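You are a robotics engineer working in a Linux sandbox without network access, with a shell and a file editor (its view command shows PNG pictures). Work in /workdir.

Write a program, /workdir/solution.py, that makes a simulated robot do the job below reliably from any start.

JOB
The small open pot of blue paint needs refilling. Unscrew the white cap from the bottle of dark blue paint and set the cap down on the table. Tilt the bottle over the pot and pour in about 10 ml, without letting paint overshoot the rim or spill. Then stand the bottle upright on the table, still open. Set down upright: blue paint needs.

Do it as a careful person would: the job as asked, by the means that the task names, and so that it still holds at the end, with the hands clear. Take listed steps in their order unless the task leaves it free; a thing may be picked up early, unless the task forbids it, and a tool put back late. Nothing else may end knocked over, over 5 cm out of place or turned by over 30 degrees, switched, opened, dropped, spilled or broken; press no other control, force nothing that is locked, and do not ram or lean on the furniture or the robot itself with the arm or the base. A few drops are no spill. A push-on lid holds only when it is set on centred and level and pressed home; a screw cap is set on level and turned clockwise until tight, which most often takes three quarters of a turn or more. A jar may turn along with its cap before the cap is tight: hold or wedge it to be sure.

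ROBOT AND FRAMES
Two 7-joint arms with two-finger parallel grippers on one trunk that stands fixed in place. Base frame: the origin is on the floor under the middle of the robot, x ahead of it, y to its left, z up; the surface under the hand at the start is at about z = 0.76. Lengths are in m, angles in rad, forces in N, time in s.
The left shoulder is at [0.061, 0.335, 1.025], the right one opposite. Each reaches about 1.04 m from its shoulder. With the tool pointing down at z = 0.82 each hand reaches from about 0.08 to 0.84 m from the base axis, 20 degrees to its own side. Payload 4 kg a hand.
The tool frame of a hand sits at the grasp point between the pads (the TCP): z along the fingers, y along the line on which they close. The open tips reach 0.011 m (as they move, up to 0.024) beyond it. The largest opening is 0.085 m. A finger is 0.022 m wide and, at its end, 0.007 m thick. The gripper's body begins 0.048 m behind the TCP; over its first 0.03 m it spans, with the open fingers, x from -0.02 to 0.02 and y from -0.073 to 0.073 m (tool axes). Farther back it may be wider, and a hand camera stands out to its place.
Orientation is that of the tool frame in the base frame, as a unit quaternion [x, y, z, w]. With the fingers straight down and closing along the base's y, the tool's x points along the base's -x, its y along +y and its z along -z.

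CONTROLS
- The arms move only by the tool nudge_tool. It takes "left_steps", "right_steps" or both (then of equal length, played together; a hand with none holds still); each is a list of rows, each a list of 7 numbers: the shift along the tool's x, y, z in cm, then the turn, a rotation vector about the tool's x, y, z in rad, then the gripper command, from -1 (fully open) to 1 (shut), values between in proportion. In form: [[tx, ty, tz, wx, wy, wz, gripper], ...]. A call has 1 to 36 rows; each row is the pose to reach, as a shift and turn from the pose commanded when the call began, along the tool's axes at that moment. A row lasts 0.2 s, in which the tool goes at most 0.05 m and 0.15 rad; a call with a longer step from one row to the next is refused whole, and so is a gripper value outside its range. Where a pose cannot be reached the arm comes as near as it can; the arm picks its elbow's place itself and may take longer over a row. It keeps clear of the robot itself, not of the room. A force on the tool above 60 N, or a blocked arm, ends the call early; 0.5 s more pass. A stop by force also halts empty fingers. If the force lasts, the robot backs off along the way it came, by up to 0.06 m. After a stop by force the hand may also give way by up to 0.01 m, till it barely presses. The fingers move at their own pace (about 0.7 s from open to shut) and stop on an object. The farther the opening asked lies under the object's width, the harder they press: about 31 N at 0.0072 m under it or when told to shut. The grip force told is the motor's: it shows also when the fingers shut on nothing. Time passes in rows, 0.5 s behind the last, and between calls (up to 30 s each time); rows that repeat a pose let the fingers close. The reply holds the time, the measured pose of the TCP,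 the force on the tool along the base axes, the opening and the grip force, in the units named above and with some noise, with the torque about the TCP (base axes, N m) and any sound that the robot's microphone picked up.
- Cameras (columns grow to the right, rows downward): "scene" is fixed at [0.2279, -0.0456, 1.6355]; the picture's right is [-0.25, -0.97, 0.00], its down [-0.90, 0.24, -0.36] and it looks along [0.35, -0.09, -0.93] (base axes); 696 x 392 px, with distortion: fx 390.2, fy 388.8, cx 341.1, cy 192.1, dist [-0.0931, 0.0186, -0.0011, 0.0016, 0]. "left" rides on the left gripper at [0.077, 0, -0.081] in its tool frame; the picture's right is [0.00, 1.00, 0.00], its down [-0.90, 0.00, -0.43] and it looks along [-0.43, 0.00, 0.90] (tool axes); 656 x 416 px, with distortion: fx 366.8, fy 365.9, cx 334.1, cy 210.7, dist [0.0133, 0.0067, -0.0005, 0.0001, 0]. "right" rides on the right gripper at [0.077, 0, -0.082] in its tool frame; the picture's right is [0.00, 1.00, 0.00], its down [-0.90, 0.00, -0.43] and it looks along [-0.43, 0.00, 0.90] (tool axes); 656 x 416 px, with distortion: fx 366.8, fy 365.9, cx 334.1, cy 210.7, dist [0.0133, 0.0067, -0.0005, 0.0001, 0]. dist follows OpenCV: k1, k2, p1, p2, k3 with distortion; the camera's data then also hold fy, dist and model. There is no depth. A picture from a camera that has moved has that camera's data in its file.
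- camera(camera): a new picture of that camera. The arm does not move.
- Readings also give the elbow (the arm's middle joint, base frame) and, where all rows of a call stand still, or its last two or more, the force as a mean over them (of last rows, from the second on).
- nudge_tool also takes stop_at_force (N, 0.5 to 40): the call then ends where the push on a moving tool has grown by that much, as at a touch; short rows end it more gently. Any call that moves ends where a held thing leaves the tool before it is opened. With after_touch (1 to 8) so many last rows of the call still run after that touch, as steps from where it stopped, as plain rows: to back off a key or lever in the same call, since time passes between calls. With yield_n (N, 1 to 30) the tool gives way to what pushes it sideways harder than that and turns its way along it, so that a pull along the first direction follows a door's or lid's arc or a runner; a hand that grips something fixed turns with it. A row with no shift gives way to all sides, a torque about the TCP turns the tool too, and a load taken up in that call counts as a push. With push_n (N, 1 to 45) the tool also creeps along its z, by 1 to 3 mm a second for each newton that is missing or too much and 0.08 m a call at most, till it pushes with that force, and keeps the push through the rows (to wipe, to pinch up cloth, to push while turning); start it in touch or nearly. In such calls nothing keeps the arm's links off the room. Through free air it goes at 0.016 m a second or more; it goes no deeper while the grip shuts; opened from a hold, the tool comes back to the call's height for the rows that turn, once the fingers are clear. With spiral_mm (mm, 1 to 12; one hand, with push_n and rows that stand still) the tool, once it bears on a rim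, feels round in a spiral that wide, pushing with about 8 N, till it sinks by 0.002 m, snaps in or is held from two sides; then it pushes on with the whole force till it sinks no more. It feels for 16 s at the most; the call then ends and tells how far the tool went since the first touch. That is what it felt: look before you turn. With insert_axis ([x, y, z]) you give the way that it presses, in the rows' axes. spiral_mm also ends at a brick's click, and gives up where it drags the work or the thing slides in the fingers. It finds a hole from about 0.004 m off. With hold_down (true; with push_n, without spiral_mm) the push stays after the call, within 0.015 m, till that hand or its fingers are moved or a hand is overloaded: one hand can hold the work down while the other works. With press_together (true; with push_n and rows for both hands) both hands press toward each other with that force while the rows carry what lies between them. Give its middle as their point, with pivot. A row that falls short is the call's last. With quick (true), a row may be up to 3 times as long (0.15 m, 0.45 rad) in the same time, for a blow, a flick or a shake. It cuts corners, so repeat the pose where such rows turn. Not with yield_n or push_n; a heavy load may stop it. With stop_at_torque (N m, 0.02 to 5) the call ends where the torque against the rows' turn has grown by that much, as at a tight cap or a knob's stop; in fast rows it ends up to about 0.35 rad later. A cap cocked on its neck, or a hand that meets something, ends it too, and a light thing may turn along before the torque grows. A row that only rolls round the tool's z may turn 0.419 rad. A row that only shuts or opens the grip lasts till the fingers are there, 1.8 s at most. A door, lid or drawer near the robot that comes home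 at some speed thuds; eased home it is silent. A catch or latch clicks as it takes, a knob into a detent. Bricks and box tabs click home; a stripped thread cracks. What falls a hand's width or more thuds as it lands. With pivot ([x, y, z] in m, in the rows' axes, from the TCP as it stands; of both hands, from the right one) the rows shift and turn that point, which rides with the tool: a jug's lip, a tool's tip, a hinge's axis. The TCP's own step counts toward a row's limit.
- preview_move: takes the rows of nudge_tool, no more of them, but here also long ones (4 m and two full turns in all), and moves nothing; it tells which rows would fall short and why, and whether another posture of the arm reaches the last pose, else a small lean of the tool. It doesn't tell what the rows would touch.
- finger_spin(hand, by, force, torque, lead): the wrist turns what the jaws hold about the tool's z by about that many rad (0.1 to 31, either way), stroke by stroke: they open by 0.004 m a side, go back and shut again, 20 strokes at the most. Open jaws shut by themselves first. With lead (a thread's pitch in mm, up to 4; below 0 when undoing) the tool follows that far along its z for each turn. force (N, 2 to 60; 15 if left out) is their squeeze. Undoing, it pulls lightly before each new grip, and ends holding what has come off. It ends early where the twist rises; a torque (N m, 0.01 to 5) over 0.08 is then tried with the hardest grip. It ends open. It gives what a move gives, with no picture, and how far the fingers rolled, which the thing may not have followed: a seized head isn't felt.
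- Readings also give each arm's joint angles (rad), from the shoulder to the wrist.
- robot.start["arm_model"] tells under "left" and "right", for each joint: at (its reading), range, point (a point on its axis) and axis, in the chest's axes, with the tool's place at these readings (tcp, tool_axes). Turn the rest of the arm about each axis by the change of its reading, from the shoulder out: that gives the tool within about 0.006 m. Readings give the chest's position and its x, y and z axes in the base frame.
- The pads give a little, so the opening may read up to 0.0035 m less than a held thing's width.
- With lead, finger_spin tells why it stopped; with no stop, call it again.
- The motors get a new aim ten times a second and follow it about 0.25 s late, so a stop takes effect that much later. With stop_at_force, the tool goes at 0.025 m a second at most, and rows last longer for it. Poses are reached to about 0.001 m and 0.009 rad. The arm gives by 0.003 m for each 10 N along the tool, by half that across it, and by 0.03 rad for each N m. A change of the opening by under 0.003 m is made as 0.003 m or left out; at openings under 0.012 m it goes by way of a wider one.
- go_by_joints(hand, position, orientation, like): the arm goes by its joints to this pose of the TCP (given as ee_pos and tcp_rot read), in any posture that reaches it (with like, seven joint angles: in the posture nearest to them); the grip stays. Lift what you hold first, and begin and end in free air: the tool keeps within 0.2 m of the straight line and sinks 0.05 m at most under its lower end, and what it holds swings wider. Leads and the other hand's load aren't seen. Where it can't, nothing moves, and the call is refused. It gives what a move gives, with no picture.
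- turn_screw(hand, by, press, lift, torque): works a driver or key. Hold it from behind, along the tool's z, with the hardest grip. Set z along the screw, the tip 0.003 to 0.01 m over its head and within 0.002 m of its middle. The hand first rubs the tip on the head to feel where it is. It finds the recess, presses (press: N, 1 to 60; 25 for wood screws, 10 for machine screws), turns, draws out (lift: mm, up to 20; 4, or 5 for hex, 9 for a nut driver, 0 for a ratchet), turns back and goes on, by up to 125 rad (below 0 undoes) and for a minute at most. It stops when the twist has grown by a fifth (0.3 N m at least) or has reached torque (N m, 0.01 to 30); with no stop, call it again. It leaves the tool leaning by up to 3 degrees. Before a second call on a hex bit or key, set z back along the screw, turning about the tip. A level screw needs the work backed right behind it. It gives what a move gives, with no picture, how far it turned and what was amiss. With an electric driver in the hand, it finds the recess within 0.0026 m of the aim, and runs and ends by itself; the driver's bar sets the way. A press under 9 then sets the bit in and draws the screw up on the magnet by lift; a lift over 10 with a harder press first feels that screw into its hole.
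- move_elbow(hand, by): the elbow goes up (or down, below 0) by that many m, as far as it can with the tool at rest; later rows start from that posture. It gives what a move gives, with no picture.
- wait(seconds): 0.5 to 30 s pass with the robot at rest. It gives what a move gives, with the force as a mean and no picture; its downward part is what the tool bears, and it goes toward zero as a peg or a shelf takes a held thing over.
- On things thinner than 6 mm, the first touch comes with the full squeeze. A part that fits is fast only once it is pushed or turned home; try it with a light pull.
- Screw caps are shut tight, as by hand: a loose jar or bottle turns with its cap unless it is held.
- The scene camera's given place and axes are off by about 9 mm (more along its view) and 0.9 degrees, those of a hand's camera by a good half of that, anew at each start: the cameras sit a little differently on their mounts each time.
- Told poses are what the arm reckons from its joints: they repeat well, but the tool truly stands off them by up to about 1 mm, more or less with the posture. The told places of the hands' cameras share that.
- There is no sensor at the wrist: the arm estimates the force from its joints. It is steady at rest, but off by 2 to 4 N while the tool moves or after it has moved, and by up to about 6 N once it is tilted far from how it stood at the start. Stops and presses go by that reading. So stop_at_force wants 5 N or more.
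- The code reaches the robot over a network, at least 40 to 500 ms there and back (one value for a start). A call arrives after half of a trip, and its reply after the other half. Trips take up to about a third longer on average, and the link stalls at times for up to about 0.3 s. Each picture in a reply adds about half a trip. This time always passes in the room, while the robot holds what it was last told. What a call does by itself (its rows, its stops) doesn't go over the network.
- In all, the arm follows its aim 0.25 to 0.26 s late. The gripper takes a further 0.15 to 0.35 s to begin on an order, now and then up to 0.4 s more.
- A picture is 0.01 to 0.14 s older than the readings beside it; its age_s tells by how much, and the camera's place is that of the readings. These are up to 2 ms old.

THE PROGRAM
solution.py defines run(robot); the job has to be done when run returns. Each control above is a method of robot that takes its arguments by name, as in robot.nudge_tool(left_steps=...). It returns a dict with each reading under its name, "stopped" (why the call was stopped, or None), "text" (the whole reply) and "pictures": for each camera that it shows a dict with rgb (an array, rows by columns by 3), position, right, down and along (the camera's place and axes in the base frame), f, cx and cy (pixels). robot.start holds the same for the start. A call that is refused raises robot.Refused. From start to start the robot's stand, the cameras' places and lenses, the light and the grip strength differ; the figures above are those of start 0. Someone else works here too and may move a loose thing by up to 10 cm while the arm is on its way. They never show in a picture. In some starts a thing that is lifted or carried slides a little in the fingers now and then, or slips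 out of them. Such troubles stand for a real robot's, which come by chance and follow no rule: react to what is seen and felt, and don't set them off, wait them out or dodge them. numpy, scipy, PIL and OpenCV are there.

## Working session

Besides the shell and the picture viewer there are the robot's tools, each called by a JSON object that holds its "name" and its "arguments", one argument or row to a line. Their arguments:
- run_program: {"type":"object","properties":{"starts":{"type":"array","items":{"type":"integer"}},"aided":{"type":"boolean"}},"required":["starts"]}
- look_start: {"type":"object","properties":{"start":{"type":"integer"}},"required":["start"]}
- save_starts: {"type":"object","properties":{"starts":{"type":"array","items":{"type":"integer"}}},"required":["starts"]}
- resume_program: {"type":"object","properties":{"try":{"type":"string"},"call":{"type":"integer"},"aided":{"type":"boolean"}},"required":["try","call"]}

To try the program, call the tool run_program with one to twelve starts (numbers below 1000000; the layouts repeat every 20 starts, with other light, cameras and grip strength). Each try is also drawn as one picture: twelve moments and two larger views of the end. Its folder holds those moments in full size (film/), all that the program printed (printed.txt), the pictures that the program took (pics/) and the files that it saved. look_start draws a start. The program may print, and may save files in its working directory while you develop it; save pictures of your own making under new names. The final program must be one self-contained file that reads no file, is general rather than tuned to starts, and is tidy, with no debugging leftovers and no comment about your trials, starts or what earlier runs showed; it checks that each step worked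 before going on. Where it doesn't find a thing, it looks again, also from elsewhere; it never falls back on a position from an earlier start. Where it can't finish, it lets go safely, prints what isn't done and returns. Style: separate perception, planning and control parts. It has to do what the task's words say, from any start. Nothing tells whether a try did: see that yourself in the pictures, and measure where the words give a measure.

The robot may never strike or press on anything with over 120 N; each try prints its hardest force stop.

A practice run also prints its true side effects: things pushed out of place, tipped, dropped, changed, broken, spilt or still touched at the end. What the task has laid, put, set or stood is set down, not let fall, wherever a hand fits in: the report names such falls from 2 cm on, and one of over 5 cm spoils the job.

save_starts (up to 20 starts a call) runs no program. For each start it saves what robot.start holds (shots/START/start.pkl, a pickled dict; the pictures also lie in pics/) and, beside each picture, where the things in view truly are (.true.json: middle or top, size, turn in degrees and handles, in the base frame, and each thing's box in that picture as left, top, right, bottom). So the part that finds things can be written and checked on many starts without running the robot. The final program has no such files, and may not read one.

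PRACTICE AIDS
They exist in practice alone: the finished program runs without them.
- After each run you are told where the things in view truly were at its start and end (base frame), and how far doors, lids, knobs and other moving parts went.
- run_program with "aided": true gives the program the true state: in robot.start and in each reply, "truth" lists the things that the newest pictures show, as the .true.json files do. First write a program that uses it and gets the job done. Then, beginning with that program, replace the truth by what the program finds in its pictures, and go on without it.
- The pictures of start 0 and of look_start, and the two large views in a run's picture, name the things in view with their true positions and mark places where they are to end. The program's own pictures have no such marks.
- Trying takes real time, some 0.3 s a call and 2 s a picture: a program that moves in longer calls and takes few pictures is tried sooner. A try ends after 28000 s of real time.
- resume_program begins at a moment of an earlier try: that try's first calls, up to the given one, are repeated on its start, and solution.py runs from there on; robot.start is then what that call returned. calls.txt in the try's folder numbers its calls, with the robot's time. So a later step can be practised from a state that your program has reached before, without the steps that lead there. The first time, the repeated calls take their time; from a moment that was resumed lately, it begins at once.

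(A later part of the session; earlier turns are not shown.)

{"name": "run_program", "arguments": {
  "starts": [43,20,5],
  "aided": true
}}

```text
start 43: the program ran to its end; ended at 199 s after 142 calls; force stops 0; side effects: none; picture: runs/032_start43/film.png
truly, at the start (base frame, m): blue paint bottle middle [0.49, 0.0, 0.81], turned -90.0 degrees; blue paint pot middle [0.49, -0.15, 0.774], turned -90.0 degrees; craft table top [0.72, -0.15, 0.76], turned -90.0 degrees; paint bottle cap middle [0.49, 0.0, 0.856], turned -90.0 degrees; small mixing cup middle [0.645, 0.195, 0.78], turned -90.0 degrees; bare oval cement stone middle [0.65, 0.31, 0.769], turned -102.0 degrees; pink pot lid middle [0.75, 0.185, 0.784], turned -90.0 degrees; paint bottle cap middle [0.815, 0.075, 0.856], turned -78.0 degrees; left table drawer middle [0.519, 0.23, 0.659], slid to 0.0 (shut 0.0, open 0.32); pink paint pot middle [0.75, 0.185, 0.773], turned -90.0 degrees; wooden stirring stick middle [0.703, 0.27, 0.761], turned -94.0 degrees; teal pot lid middle [0.765, 0.26, 0.784], turned -90.0 degrees; white paint bottle middle [0.815, 0.075, 0.81], turned -78.0 degrees; teal paint pot middle [0.765, 0.26, 0.773], turned -90.0 degrees
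truly, at the end (base frame, m): blue paint bottle middle [0.491, 0.0, 0.81], turned -90.0 degrees; blue paint pot middle [0.49, -0.15, 0.774], turned -90.0 degrees; craft table top [0.72, -0.15, 0.76], turned -90.0 degrees; small mixing cup middle [0.645, 0.195, 0.78], turned -90.0 degrees; paint bottle cap middle [0.401, -0.095, 0.767], turned -90.0 degrees; turntable plate middle [0.68, -0.42, 0.788], turned to -0.0 degrees (shut 0.0, open 360.0); slate blue oval stone middle [0.728, -0.17, 0.77], turned -87.0 degrees; bare oval cement stone middle [0.65, 0.31, 0.769], turned -102.0 degrees; painting turntable middle [0.68, -0.42, 0.77], turned -90.0 degrees; left table drawer middle [0.519, 0.23, 0.659], slid to 0.0 (shut 0.0, open 0.32); pink pot lid middle [0.75, 0.185, 0.784], turned -90.0 degrees; cotton swab middle [0.741, -0.335, 0.762], turned -100.0 degrees; wooden stirring stick middle [0.703, 0.27, 0.761], turned -94.0 degrees; pink paint pot middle [0.75, 0.185, 0.773], turned -90.0 degrees; paper towel middle [0.738, -0.138, 0.76], its own corners [[0.607, 0.011, 0.76], [0.589, -0.269, 0.76], [0.869, -0.287, 0.76], [0.887, -0.007, 0.76]], 100% lying open; cotton swab middle [0.763, -0.335, 0.762], turned -93.0 degrees
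truly, parts that move: left table drawer slides from 0 (shut) to 320 (open) mm: 0 at the start, 0 to 0 on the way, 0 at the end; turntable plate turns from 0 (shut) to 360 (open) degrees: -0 at the start, -0 to -0 on the way, -0 at the end; right table drawer slides from 0 (shut) to 320 (open) mm: 0 at the start, 0 to 0 on the way, 0 at the end
!! dose 10.50
Done: 10.5 ml poured.

start 20: the program ran to its end; ended at 142 s after 190 calls; force stops 0; side effects: none; picture: runs/032_start20/film.png
truly, at the start (base frame, m): blue paint bottle middle [0.49, 0.0, 0.81], turned -90.0 degrees; blue paint pot middle [0.49, -0.15, 0.774], turned -90.0 degrees; craft table top [0.72, -0.15, 0.76], turned -90.0 degrees; paint bottle cap middle [0.49, 0.0, 0.856], turned -90.0 degrees; small mixing cup middle [0.645, 0.195, 0.78], turned -90.0 degrees; turntable plate middle [0.68, -0.42, 0.788], turned to -0.0 degrees (shut 0.0, open 360.0); painting turntable middle [0.68, -0.42, 0.77], turned -90.0 degrees; bare oval cement stone middle [0.65, 0.31, 0.769], turned -102.0 degrees; pink pot lid middle [0.75, 0.185, 0.784], turned -90.0 degrees; paint bottle cap middle [0.815, 0.075, 0.856], turned -78.0 degrees; pink paint pot middle [0.75, 0.185, 0.773], turned -90.0 degrees; cotton swab middle [0.741, -0.335, 0.762], turned -100.0 degrees; wooden stirring stick middle [0.703, 0.27, 0.761], turned -94.0 degrees; slate blue oval stone middle [0.728, -0.17, 0.77], turned -87.0 degrees; cotton swab middle [0.763, -0.335, 0.762], turned -93.0 degrees; white paint bottle middle [0.815, 0.075, 0.81], turned -78.0 degrees
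truly, at the end (base frame, m): blue paint bottle middle [0.489, 0.0, 0.81], turned -90.0 degrees; blue paint pot middle [0.49, -0.15, 0.774], turned -90.0 degrees; craft table top [0.72, -0.15, 0.76], turned -90.0 degrees; small mixing cup middle [0.645, 0.195, 0.78], turned -90.0 degrees; paint bottle cap middle [0.395, -0.089, 0.767], turned -90.0 degrees; turntable plate middle [0.68, -0.42, 0.788], turned to -0.0 degrees (shut 0.0, open 360.0); slate blue oval stone middle [0.728, -0.17, 0.77], turned -87.0 degrees; bare oval cement stone middle [0.65, 0.31, 0.769], turned -102.0 degrees; painting turntable middle [0.68, -0.42, 0.77], turned -90.0 degrees; pink pot lid middle [0.75, 0.185, 0.784], turned -90.0 degrees; cotton swab middle [0.741, -0.335, 0.762], turned -100.0 degrees; wooden stirring stick middle [0.703, 0.27, 0.761], turned -94.0 degrees; pink paint pot middle [0.75, 0.185, 0.773], turned -90.0 degrees; paper towel middle [0.738, -0.138, 0.76], its own corners [[0.607, 0.01, 0.76], [0.589, -0.269, 0.76], [0.869, -0.287, 0.76], [0.887, -0.007, 0.76]], 100% lying open; cotton swab middle [0.763, -0.335, 0.762], turned -93.0 degrees; paint bottle cap middle [0.815, 0.075, 0.856], turned -78.0 degrees
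truly, parts that move: turntable plate turns from 0 (shut) to 360 (open) degrees: -0 at the start, -0 to -0 on the way, -0 at the end
!! dose 10.00
Done: 10.0 ml poured.

start 5: the program ran to its end; ended at 200 s after 133 calls; force stops 0; side effects: none; picture: runs/032_start5/film.png
truly, at the start (base frame, m): blue paint bottle middle [0.54, 0.05, 0.81], turned -90.0 degrees; blue paint pot middle [0.54, -0.1, 0.774], turned -90.0 degrees; craft table top [0.77, -0.1, 0.76], turned -90.0 degrees; paint bottle cap middle [0.54, 0.05, 0.856], turned -90.0 degrees; turntable plate middle [0.73, -0.37, 0.788], turned to -0.0 degrees (shut 0.0, open 360.0); painting turntable middle [0.73, -0.37, 0.77], turned -90.0 degrees; slate blue oval stone middle [0.778, -0.12, 0.77], turned -87.0 degrees; cotton swab middle [0.791, -0.285, 0.762], turned -100.0 degrees; paper towel middle [0.788, -0.088, 0.76], its own corners [[0.657, 0.061, 0.76], [0.639, -0.219, 0.76], [0.919, -0.237, 0.76], [0.937, 0.043, 0.76]], 100% lying open; cotton swab middle [0.813, -0.285, 0.762], turned -93.0 degrees; small mixing cup middle [0.695, 0.245, 0.78], turned -90.0 degrees; cotton swab middle [0.835, -0.285, 0.762], turned -86.0 degrees
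truly, at the end (base frame, m): blue paint bottle middle [0.538, 0.051, 0.81], turned -105.0 degrees; blue paint pot middle [0.54, -0.1, 0.774], turned -90.0 degrees; craft table top [0.77, -0.1, 0.76], turned -90.0 degrees; small mixing cup middle [0.695, 0.245, 0.78], turned -90.0 degrees; paint bottle cap middle [0.44, -0.036, 0.767], turned -102.0 degrees; slate blue oval stone middle [0.778, -0.12, 0.77], turned -87.0 degrees; turntable plate middle [0.73, -0.37, 0.788], turned to -0.0 degrees (shut 0.0, open 360.0); bare oval cement stone middle [0.7, 0.36, 0.769], turned -102.0 degrees; painting turntable middle [0.73, -0.37, 0.77], turned -90.0 degrees; pink pot lid middle [0.8, 0.235, 0.784], turned -90.0 degrees; wooden stirring stick middle [0.753, 0.32, 0.761], turned -94.0 degrees; cotton swab middle [0.791, -0.285, 0.762], turned -100.0 degrees; paper towel middle [0.788, -0.088, 0.76], its own corners [[0.657, 0.061, 0.76], [0.639, -0.219, 0.76], [0.919, -0.237, 0.76], [0.937, 0.043, 0.76]], 100% lying open; pink paint pot middle [0.8, 0.235, 0.773], turned -90.0 degrees; cotton swab middle [0.813, -0.285, 0.762], turned -93.0 degrees; paint bottle cap middle [0.865, 0.125, 0.856], turned -78.0 degrees
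truly, parts that move: turntable plate turns from 0 (shut) to 360 (open) degrees: -0 at the start, -0 to -0 on the way, -0 at the end
!! dose 10.08
Done: 10.1 ml poured.
```

```bash
cd /workdir/dev; ls; wc -l p*.py; cat build.sh; ls ../runs | tail -20
```

```text
build.sh
devwrap.py
e1.py
e2.py
e3.py
e4.py
e5.py
ev.py
exp1.py
exp2.py
exp3.py
final_031.py
g.sh
g43.py
g43b.py
grips_a.pkl
grips_b.pkl
grips_c.pkl
gtest.py
ids.py
inhand.py
inject.py
inject2.py
inject3.py
kin.py
lib0.py
mk_d.py
mo.py
old
old2
p0_head.py
p1_see.bak
p1_see.py
p2_plan.bak
p2_plan.py
p3_ctl.bak
p3_ctl.py
reach.py
resume1.py
sum.sh
t1.py
t10.py
t11.py
t12.py
t13.py
t14.py
t15.py
t16.py
t17.py
t18.py
t19.py
t2.py
t20.py
t21.py
t22.py
t23.py
t24.py
t25.py
t26.py
t27.py
t3.py
t4.py
t5.py
t6.py
t7.py
t8.py
t9.py
vis0.py
  131 p0_head.py
  425 p1_see.py
  247 p2_plan.py
  559 p3_ctl.py
 1362 total
cd /workdir/dev; cat p0_head.py p1_see.py p2_plan.py p3_ctl.py $1 > ../solution.py; python3 -m py_compile ../solution.py; rm -rf ../__pycache__
029_start8
030_start10
030_start11
030_start6
030_start9
031_start36
031_start37
031_start38
031_start39
031_start40
031_start41
031_start42
031_start43
031_start44
031_start45
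031_start46
031_start47
032_start20
032_start43
032_start5
```

```bash
cd /workdir/dev; cat p0_head.py p3_ctl.py
```

```text
"""Refill the small pot of blue paint from the bottle of dark blue paint.

The left hand takes the bottle from the side and keeps it throughout. The right hand unscrews
the cap, sets it down, and then holds its camera on the pot, so that the pour can be dosed by
the rise of the paint. Lengths are in m, angles in rad and volumes in ml.
"""
import itertools
from collections import namedtuple

import cv2
import numpy as np
from scipy.optimize import least_squares
from scipy.spatial.transform import Rotation
from scipy.stats import theilslopes

UP = np.array([0.0, 0.0, 1.0])
TABLE_Z = 0.76

# The robot.
SHOULDER = {"left": np.array([0.061, 0.335, 1.025]), "right": np.array([0.061, -0.335, 1.025])}
CAMERA_PLACE = np.array([0.077, 0.0, -0.081])   # in the tool frame
CAMERA_SQUINT = np.radians(25.5)                # between the camera's axis and the fingers
FULL_OPENING = 0.085
WRIST_BEHIND = 0.31                             # from the TCP to the wrist's bend

# The things, with heights counted from their own foot.
BOTTLE_RADIUS, BOTTLE_HEIGHT, NECK_RADIUS = 0.0174, 0.100, 0.0082
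CAP_RADIUS, CAP_HEIGHT, CAP_SEAT = 0.0115, 0.015, 0.088
POT_RADIUS, POT_BORE, POT_HEIGHT = 0.024, 0.0226, 0.028

DOSE = 10.0
DOSE_LEEWAY = 1.0       # a further pour can't add less than about twice this


# ------------------------------------------------------------------------------ geometry

class Pose(namedtuple("Pose", "at axes")):
    """A frame: its origin, and its axes as the columns of a matrix."""

    def place(self, points):
        return self.at + np.asarray(points) @ self.axes.T

    def local(self, points):
        return (np.asarray(points) - self.at) @ self.axes

    def carry(self, other):
        return Pose(self.place(other.at), self.axes @ other.axes)

    def inverse(self):
        return Pose(-self.at @ self.axes, self.axes.T)

    def shifted(self, by):
        return Pose(self.at + by, self.axes)

    def gap_to(self, other):
        """The distance and the angle between the two frames."""
        return norm(other.at - self.at), norm(turn_between(self.axes, other.axes))

    def differs_from(self, other, distance, angle):
        return bool(np.any(np.greater(self.gap_to(other), (distance, angle))))

    def toward(self, other, part):
        return Pose(self.at + part * (other.at - self.at),
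                    turn(part * turn_between(self.axes, other.axes)) @ self.axes)


def norm(vectors):
    return np.linalg.norm(vectors, axis=-1)


def turn(rotation_vector):
    return Rotation.from_rotvec(rotation_vector).as_matrix()


def turn_between(first, second):
    return Rotation.from_matrix(second @ first.T).as_rotvec()


def heading(azimuth):
    return np.stack([np.cos(azimuth), np.sin(azimuth), np.zeros_like(azimuth)], axis=-1)


RING = heading(np.linspace(0, 2 * np.pi, 24, endpoint=False))


def bearing(vector):
    return float(np.arctan2(vector[1], vector[0]))


def on_table(xy):
    return np.array([xy[0], xy[1], TABLE_Z])


def standing(xy, azimuth=0.0):
    """The pose of a round thing on its foot. Its x axis is the way that a holding hand points."""
    return Pose(on_table(xy), turn(azimuth * UP))


def lying(xy, azimuth, radius, length):
    """The pose of a round thing on its side, with its middle at xy and its top toward the azimuth."""
    return Pose(on_table(xy) + radius * UP - length / 2 * heading(azimuth),
                turn(azimuth * UP) @ turn([0, np.pi / 2, 0]))


def raised(pose, height):
    """The pose, lifted if it is less than that height over the table."""
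    return pose.shifted(max(0.0, TABLE_Z + height - pose.at[2]) * UP)


def tilt_of(pose):
    return float(np.arccos(np.clip(pose.axes[2, 2], -1, 1)))


def is_upright(pose):
    return tilt_of(pose) < np.radians(25)


def box_grid(spans, counts):
    """Evenly spaced points, so many along each axis, that fill a box of these half widths."""
    return np.array(list(itertools.product(*(np.linspace(-1, 1, count) for count in counts)))) * spans


def paint_radius(level):
    """The radius of the paint's surface in the slightly tapered pot."""
    return POT_BORE - 0.095 * (POT_HEIGHT - level)


def paint_between(low, high):
    return 1e6 * np.pi * paint_radius((low + high) / 2) ** 2 * (high - low)


# ------------------------------------------------------------------------------- control

class Trouble(Exception):
    """A step that can't be brought off."""


class Slipped(Trouble):
    """A thing is no longer in the fingers as it was gripped."""


class Hand:
    """One arm with its gripper and camera, moved by poses in the base frame."""
    MOST_ROWS = 36

    def __init__(self, robot, side, readings):
        self.robot, self.side, self.readings = robot, side, readings
        self.aim = self.pose
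        self.opening = FULL_OPENING
        self.held_radius = None
        self.mount_errors = []

    @property
    def pose(self):
        return Pose(np.array(self.readings[self.side + "_ee_pos"], float),
                    Rotation.from_quat(self.readings[self.side + "_tcp_rot"]).as_matrix())

    @property
    def width(self):
        return self.readings[self.side + "_width"]

    @property
    def pinching(self):
        """Whether the fingers are shut on anything at all."""
        return self.opening == 0 and self.width > 0.004

    def calibrate(self, picture):
        """Places the camera by the open fingers in its picture."""
        if len(self.mount_errors) < 3 and self.width > FULL_OPENING - 0.001:
            error = measure_mount_error(picture, self.pose)
            if error is not None:
                self.mount_errors.append(error)

    def view(self, picture):
        return View(picture, np.median(self.mount_errors, axis=0)) if self.mount_errors else View(picture)

    def look(self, calibrating=True):
        picture = self.robot.camera(camera=self.side)["pictures"][self.side]
        if calibrating:
            self.calibrate(picture)
        return self.view(picture)

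    def rows(self, poses):
        command = 1 - 2 * self.opening / FULL_OPENING
        return {self.side + "_steps": [
            [*(100 * self.aim.local(pose.at)).tolist(),
             *(turn_between(self.aim.axes, pose.axes) @ self.aim.axes).tolist(), command]
            for pose in poses]}

    def can_reach(self, poses):
        try:
            reply = self.robot.preview_move(**self.rows(poses[-self.MOST_ROWS:]))
        except self.robot.Refused:
            return False
        return self.side + " hand would fall short" not in reply["text"]

    def first_in_reach(self, poses):
        for pose in poses:
            if self.can_reach([pose]):
                return pose
        raise Trouble(f"the {self.side} hand has no free way to its work")

    def wait(self, seconds):
        self.readings.update(self.robot.wait(seconds=seconds))
        self.check_hold()
        return self.readings["clock"]

    def check_hold(self):
        if self.held_radius and not self.is_shut_on(self.held_radius):
            self.held_radius = None
            raise Slipped(f"the {self.side} hand keeps losing what it holds")

    def is_shut_on(self, radius):
        return -0.005 < self.width - 2 * radius < 0.004

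    def move(self, *poses, stride=0.035, swing=0.14, **options):
        """Goes through the poses. Tells whether it came to the last one without a stop."""
        if self.pose.differs_from(self.aim, 0.0025, 0.025):
            self.aim = self.pose
        steps = steps_through(self.aim, poses, stride, swing)
        for first in range(0, len(steps), self.MOST_ROWS):
            part = steps[first:first + self.MOST_ROWS]
            reply = self.robot.nudge_tool(**self.rows(part), **options)
            self.readings.update(reply)
            self.aim = self.pose if reply["stopped"] else part[-1]
            if reply["stopped"] and self.held_radius:
                self.wait(0.5)
            self.check_hold()
            if reply["stopped"] or self.pose.differs_from(self.aim, 0.005, 0.05):
                return False
        return True

    def go(self, *poses, **options):
        """Goes through the poses; after a stop it tries the rest of the way once, gently."""
        if self.move(*poses, **options):
            return
        nearest = np.argmin([np.dot(self.pose.gap_to(pose), (1, 0.1)) for pose in poses])
        if not self.move(*poses[nearest:], **options, stop_at_force=15):
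            raise Trouble(f"the {self.side} hand can't get where it has to go")

    def travel(self, pose, height):
        """Goes to the pose by a way that keeps at least that height over the table."""
        self.go(raised(self.aim, height), raised(pose, height), pose)

    def set_opening(self, opening):
        self.opening, self.held_radius = opening, None
        self.move(self.aim)

    def grip(self, radius):
        """Shuts the fingers. Tells whether they hold a thing of that radius."""
        self.set_opening(0)
        self.held_radius = radius if self.is_shut_on(radius) else None
        return bool(self.held_radius)

    def feel_down(self, expected):
        """Sinks till it touches, at about that height of the TCP. An early touch must repeat."""
        for _ in range(4):
            before = self.aim.at[2]
            if self.move(self.aim.shifted(min(0, expected - 0.012 - before) * UP), stride=0.0015, stop_at_force=6):
                break
            if self.aim.at[2] < expected + 0.003 or self.aim.at[2] > before - 0.0025:
                return
        raise Trouble(f"the {self.side} hand doesn't feel the table")

    def unscrew(self):
        """Turns the held cap counterclockwise. Tells whether it came off."""
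        reply = self.robot.finger_spin(hand=self.side, by=-4 * np.pi, force=30, torque=1.5, lead=-3)
        self.readings.update(reply)
        self.aim = self.pose
        came_off = "come off" in reply["text"]
        if not came_off:
            self.opening, self.held_radius = self.width, None
        return came_off


class Refill:
    """The job, step by step."""

    def __init__(self, robot):
        self.robot = robot
        self.readings = dict(robot.start)
        self.left, self.right = (Hand(robot, side, self.readings) for side in ("left", "right"))
        self.table = TableMap()
        self.pot = self.home = None     # the places of the pot and of the standing bottle
        self.bottle = None              # its pose when it last was on the table
        self.grip = PLANNED_GRIP        # its pose in the left tool's frame
        self.pouring, self.tilt, self.regrips = None, 0.0, 0
        self.capped, self.cap_down, self.poured, self.stands = True, False, 0.0, True

    # Finding things.

    def look(self, hand):
        view = hand.look()
        self.table.add(view)
        return view

    def search(self, find, hands, what):
        """Looks from where the hands are, and then from lookout after lookout."""
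        for poses in [[None] * len(hands), *zip(*(lookouts(hand.side) for hand in hands))]:
            for hand, pose in zip(hands, poses):
                if pose is not None:
                    hand.travel(pose, 0.2)
                found = find(self.look(hand))
                if found is not None:
                    return found
        raise Trouble(f"the {what} is nowhere to be seen")

    def locate_bottle(self):
        hands = [self.left] if self.right.held_radius else [self.left, self.right]
        self.bottle = self.search(lambda view: find_bottle(view, self.capped), hands, "bottle").pose
        self.stands = is_upright(self.bottle)

    def survey(self):
        hands, views = [self.left, self.right], []
        for hand in hands:
            picture = self.robot.start["pictures"][hand.side]
            hand.calibrate(picture)
            views.append(hand.view(picture))
            self.table.add(views[-1])
        self.pot = (best_of(map(find_pot, views)) or self.search(find_pot, hands, "pot")).xy
        self.locate_bottle()
        self.home = self.bottle.at[:2]

    # Handling the bottle.

    def held_bottle(self):
        return self.left.pose.carry(self.grip)

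    def check_grip(self):
        """Follows any slide of the open bottle in the fingers. Tells whether it was seen there."""
        for _ in range(0 if self.capped else 2):
            grip = measure_grip(self.left.look(), self.left.pose, PLANNED_GRIP, self.grip)
            if grip is not None:
                if grip.differs_from(self.grip, 0.004, np.radians(2.5)):
                    self.grip = grip
                    self.tilt = tilt_of(self.held_bottle())
                return True
        return False

    def choose_approach(self):
        options = rank_stands(self.table, self.bottle.at[:2], self.pot) if self.stands else [self.bottle]
        opening = FULL_OPENING if self.stands else LYING_OPENING
        for option in options:
            poses = approach(option)
            if fingers_clear_pot(poses[-1], opening, self.pot) and self.left.can_reach(poses):
                self.bottle, self.left.opening = option, opening
                return
        raise Trouble("the bottle is out of reach")

    def close_in(self):
        """Brings the open left hand round the bottle, looking again at each stage.
        Tells whether the bottle stayed where it was expected."""
        for stage, leeway in enumerate((0.02, 0.015, 0.012, 0.007)):
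            pose = approach(self.bottle)[stage]
            if stage == 0:
                self.left.travel(pose, 0.17 if self.stands else 0.125)
            elif not self.left.move(pose, stride=0.02):
                return False
            seen = fit_bottle(self.look(self.left), self.capped, self.bottle)
            if seen is None or norm(seen.pose.at - self.bottle.at) > leeway:
                return False
            self.bottle = seen.pose
        return True

    def take_bottle(self):
        """Ends with the bottle standing on the table in the left hand's grip."""
        left = self.left
        for _ in range(6):
            self.choose_approach()
            if self.close_in() and left.grip(BOTTLE_RADIUS):
                seen = left.pose.inverse().carry(self.bottle)
                self.grip = Pose(seen.at * [1, 0, 1], PLANNED_GRIP.axes)
                if self.stands:
                    self.bottle = self.held_bottle()
                    self.home = self.bottle.at[:2]
                else:
                    self.lower_bottle()
                return
            self.release_bottle()
            self.locate_bottle()
        raise Trouble("the bottle couldn't be gripped")

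    def lower_bottle(self):
        """Rights the held bottle and stands it at its place, without letting go."""
        left = self.left
        if self.pouring and self.tilt > DRY_TILT:
            self.tilt_to(DRY_TILT)
        self.pouring = None
        for stand in rank_stands(self.table, away_from_pot(self.home, self.pot), self.pot):
            path = carry_path(self.held_bottle(), stand, self.grip, self.pot)
            rest = resting_tool_pose(stand, self.grip)
            if left.can_reach([*path, rest, *retreat(rest)]):
                break
        else:
            raise Trouble("the bottle can't be brought to the table")
        left.go(*path, stride=0.015)
        self.set_bottle_down(stand)

    def set_bottle_down(self, stand):
        """Brings the held bottle down on that place right under it, righting any swing."""
        left = self.left
        self.stands = False
        seen = self.check_grip()
        for _ in range(3):
            grip = self.grip
            rest = resting_tool_pose(stand, grip)
            if seen:
                left.go(rest.shifted(0.012 * UP), stride=0.005)
            left.feel_down(rest.at[2] if seen else rest.at[2] - 0.015)
            seen = self.check_grip()
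            if not self.grip.differs_from(grip, np.inf, np.radians(5)):
                break
            left.go(left.aim.shifted(0.012 * UP), stride=0.005)
        else:
            raise Slipped("the bottle keeps swinging in the fingers")
        self.bottle, self.stands = stand, True

    def release_bottle(self):
        left = self.left
        if left.pinching:
            left.set_opening(FULL_OPENING if left.aim.axes[2, 2] > -0.7 else LYING_OPENING)
        left.go(*retreat(left.aim), stride=0.02)
        left.set_opening(FULL_OPENING)
        self.pouring = None

    def abandon_bottle(self):
        """Puts down whatever is left of the grip on the bottle."""
        left = self.left
        left.held_radius = None
        bottle = self.held_bottle()
        if left.pinching and not self.stands and (not is_upright(bottle) or norm(bottle.at[:2] - self.pot) < 0.06):
            self.grip = self.grip.carry(Pose(-0.02 * UP, np.eye(3)))    # it may hang lower
            self.attempt(self.lower_bottle)
        if left.pinching and not self.stands:
            self.attempt(lambda: left.feel_down(TABLE_Z + 0.03))
        self.release_bottle()

    # The cap.

    def twist_cap_off(self):
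        right = self.right
        if norm(in_right_reach(self.home) - self.home) > 0.01:
            self.home = in_right_reach(self.home)
            self.lower_bottle()
        bottle = self.held_bottle()
        xy, height = bottle.at[:2], bottle.at[2] - TABLE_Z + CAP_SEAT + CAP_HOLD
        right.opening = CAP_OPENING
        right.travel(from_above(xy, height + 0.04), height + 0.04)
        seen = fit_on_table(self.look(right), CAPPED_BOTTLE, bottle, 0.008)
        if seen.merit > 0.6:
            # Across the holding fingers the bottle's place is felt; along them both cameras count.
            xy = bottle.place([bottle.local(seen.pose.at)[0] / 2, 0, 0])[:2]
        if (right.move(from_above(xy, height + 0.035), from_above(xy, height), stride=0.01, stop_at_force=10)
                and right.grip(CAP_RADIUS) and right.unscrew()):
            right.go(right.aim.shifted(0.022 * UP), stride=0.005)
            self.capped = False

    def pick_up_cap(self):
        right = self.right
        near = right.aim.at[:2]
        cap = self.search(lambda view: find_loose_cap(view, near, 0.25), [right], "cap").pose
        for height in (0.15, 0.07, None):
            grasp = right.first_in_reach(rank_cap_grasps(cap, self.bottle, self.pot))
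            if height:
                right.travel(raised(grasp, height), min(0.15, right.aim.at[2] - TABLE_Z))
                seen = find_loose_cap(right.look(), grasp.at[:2], 0.03)
                if seen is None:
                    return
                cap = seen.pose
        if right.move(raised(grasp, 0.06), grasp, stride=0.01, stop_at_force=10):
            right.grip(CAP_RADIUS)

    def place_cap(self):
        right = self.right
        for _ in range(5):
            rest = right.first_in_reach([from_above(xy, CAP_HOLD)
                                         for xy in rank_cap_places(self.table, self.bottle, self.pot)])
            right.travel(raised(rest, 0.135), 0.135)
            if self.table.renew(right.look(), rest.at[:2]):
                break
        else:
            raise Trouble("no bare place is seen for the cap")
        right.go(rest.shifted(0.012 * UP), stride=0.02)
        right.feel_down(rest.at[2])
        right.set_opening(CAP_OPENING)
        right.go(right.aim.shifted(0.06 * UP), stride=0.015)
        self.cap_down = find_loose_cap(right.look(), rest.at[:2], 0.05) is not None

    def remove_cap(self):
        """Unscrews the cap and sets it down, fetching it again from wherever it may fall."""
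        right = self.right
        for _ in range(6):
            self.attempt(self.twist_cap_off if self.capped else self.pick_up_cap, Slipped)
            if right.held_radius:
                self.attempt(self.place_cap, Slipped)
            if not self.cap_down:
                right.set_opening(CAP_OPENING)
                right.go(raised(right.aim, 0.16), stride=0.01)
            self.capped = wears_cap(self.left.look(), self.held_bottle())
            if self.cap_down and not self.capped:
                return
        raise Trouble("the cap can't be brought to the table")

    # Pouring.

    def watch_pot(self):
        """Sets the right hand's camera on the pot, wherever that is now."""
        right = self.right
        right.opening = FULL_OPENING
        for _ in range(5):
            right.travel(right.first_in_reach(rank_gauge_poses(self.pot, self.bottle)), 0.14)
            right.look()
            view = right.look()
            pot = find_pot(view) or self.search(find_pot, [right], "pot")
            stayed = norm(pot.xy - self.pot) < 0.015
            self.pot = pot.xy
            if stayed and pot_stays(view, pot.xy) and read_level(view, pot.xy):
                return
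        raise Trouble("the paint's level in the pot can't be read")

    def grip_is_sound(self):
        """Whether the bottle is seen in the fingers, and sits well enough there to be poured from."""
        known = self.grip
        if not self.check_grip() or has_slid(self.grip, self.regrips):
            return False
        return (self.grip is known or self.pouring is None
                or self.left.can_reach(self.pouring.path(self.tilt, AMPLE_TILT, self.grip)))

    def lift_bottle(self):
        self.stands = False
        self.left.go(clear_tool_pose(self.held_bottle(), self.grip, self.pot), stride=0.015)

    def bring_bottle_over_pot(self):
        for pouring in rank_pourings(self.pot):
            path = carry_path(self.held_bottle(), pouring.bottle_pose(DRY_TILT), self.grip, self.pot)
            if self.left.can_reach(path + pouring.path(DRY_TILT, STEEPEST_TILT, self.grip)):
                self.left.go(*path[1:], stride=0.015)
                self.pouring, self.tilt = pouring, DRY_TILT
                return
        raise Trouble("the pot is out of reach")

    def tilt_to(self, tilt):
        self.left.go(*self.pouring.path(self.tilt, tilt, self.grip))
        self.tilt = tilt

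    def level(self):
        """The paint's level, or None if the pot isn't clearly in its place."""
        view = self.right.look(calibrating=False)
        return read_level(view, self.pot) if pot_stays(view, self.pot) else None

    def settled_level(self):
        """The mean level of some pictures, or None, and the time that one picture takes."""
        first, second = self.left.wait(0.5), self.left.wait(0.5)
        levels = [self.level() for _ in range(3)]
        period = max(0.05, (self.left.wait(0.5) - 2 * second + first) / 3)
        return (None if None in levels else np.mean(levels)), period

    def let_paint_run(self, amount_at, period):
        """Tilts the bottle bit by bit until enough will have run out, the paint stops running,
        or the pot or the bottle isn't seen in its place."""
        doser = Doser(self.poured, period)
        while (level := self.level()) is not None:
            doser.note(self.readings["clock"], amount_at(level))
            if doser.running:
                self.poured = doser.amount + doser.STILL_TO_COME
            if doser.enough() or doser.stalled():
                return
            further = doser.further_tilt(self.tilt)
            if further:
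                if self.tilt >= STEEPEST_TILT or not (doser.running or self.grip_is_sound()):
                    return
                self.tilt_to(self.tilt + further)

    def dose(self):
        """Pours, tilts back and reads how much has come, until that is enough or something moves."""
        before = self.poured
        self.tilt_to(DRY_TILT)
        empty, period = self.settled_level()
        if empty is None:
            return

        def amount_at(level):
            return before + paint_between(empty, level)

        for _ in range(4):
            self.let_paint_run(amount_at, period)
            steepest = self.tilt
            self.tilt_to(max(DRY_TILT, steepest - np.radians(25)))
            self.left.wait(3)
            level, _ = self.settled_level()
            if level is None:
                return
            self.poured = amount_at(level) if amount_at(level) > before + Doser.FAINTEST else before
            if self.has_poured() or steepest >= STEEPEST_TILT or not self.grip_is_sound():
                return
            self.tilt_to(steepest)

    def has_poured(self):
        return self.poured > DOSE - DOSE_LEEWAY

    def pour(self):
        for _ in range(10):
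            if self.has_poured():
                return
            if not self.check_grip() or has_slid(self.grip):
                self.release_bottle()
                self.take_bottle()
                self.regrips += 1
            self.watch_pot()
            self.lift_bottle()
            if not self.grip_is_sound():
                self.set_bottle_down(self.bottle)
                continue
            self.bring_bottle_over_pot()
            if self.grip_is_sound():
                self.dose()
            self.lower_bottle()
        if not self.has_poured():
            raise Trouble("too little paint came out")

    def leave_bottle(self):
        self.release_bottle()
        self.locate_bottle()
        if not self.stands:
            raise Slipped("the bottle keeps falling over")

    # The whole job.

    def attempt(self, step, troubles=Trouble):
        """Runs the step. Gives what went wrong in it, if anything."""
        try:
            step()
        except troubles as trouble:
            return trouble
        return None

    def with_bottle(self, step):
        """Runs a step that needs the bottle in the hand, taking it up again if it slips."""
        for retries in range(3, -1, -1):
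            try:
                if not self.left.held_radius:
                    self.take_bottle()
                return step()
            except Slipped:
                if not retries:
                    raise
                self.abandon_bottle()
                self.park_right()
                self.locate_bottle()

    def park_right(self):
        self.right.travel(lookouts("right")[-1], 0.2)

    def let_go(self):
        """Leaves both hands empty and clear, after putting down what they hold."""
        if self.left.held_radius and not self.stands:
            yield self.lower_bottle
        if self.right.held_radius:
            yield self.place_cap
        yield lambda: self.right.set_opening(CAP_OPENING if self.right.pinching else self.right.opening)
        if self.left.pinching or self.left.aim.at[2] < TABLE_Z + 0.15:
            yield self.abandon_bottle
        yield lambda: self.right.go(raised(self.right.aim, 0.18))

    def work(self):
        self.survey()
        trouble = self.attempt(lambda: self.with_bottle(self.remove_cap))
        if trouble and (self.capped or self.right.held_radius):
            raise trouble
        self.with_bottle(self.pour)
        self.with_bottle(self.leave_bottle)

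    def left_undone(self):
        return [text for text, done in (
            ("the cap isn't off", not self.capped),
            ("the cap isn't set down on the table", self.cap_down),
            (f"{self.poured:.1f} ml are poured, not {DOSE:.0f}", abs(self.poured - DOSE) < 2),
            ("the bottle doesn't stand upright", self.stands)) if not done]


def run(robot):
    job = Refill(robot)
    trouble = job.attempt(job.work, Exception)      # whatever went wrong, the hands must let go
    for step in job.let_go():
        job.attempt(step, Exception)
    undone = job.left_undone()
    if trouble or undone:
        print("Not done:", "; ".join(undone + ([str(trouble)] if trouble else [])))
    else:
        print(f"Done: {job.poured:.1f} ml poured.")
```

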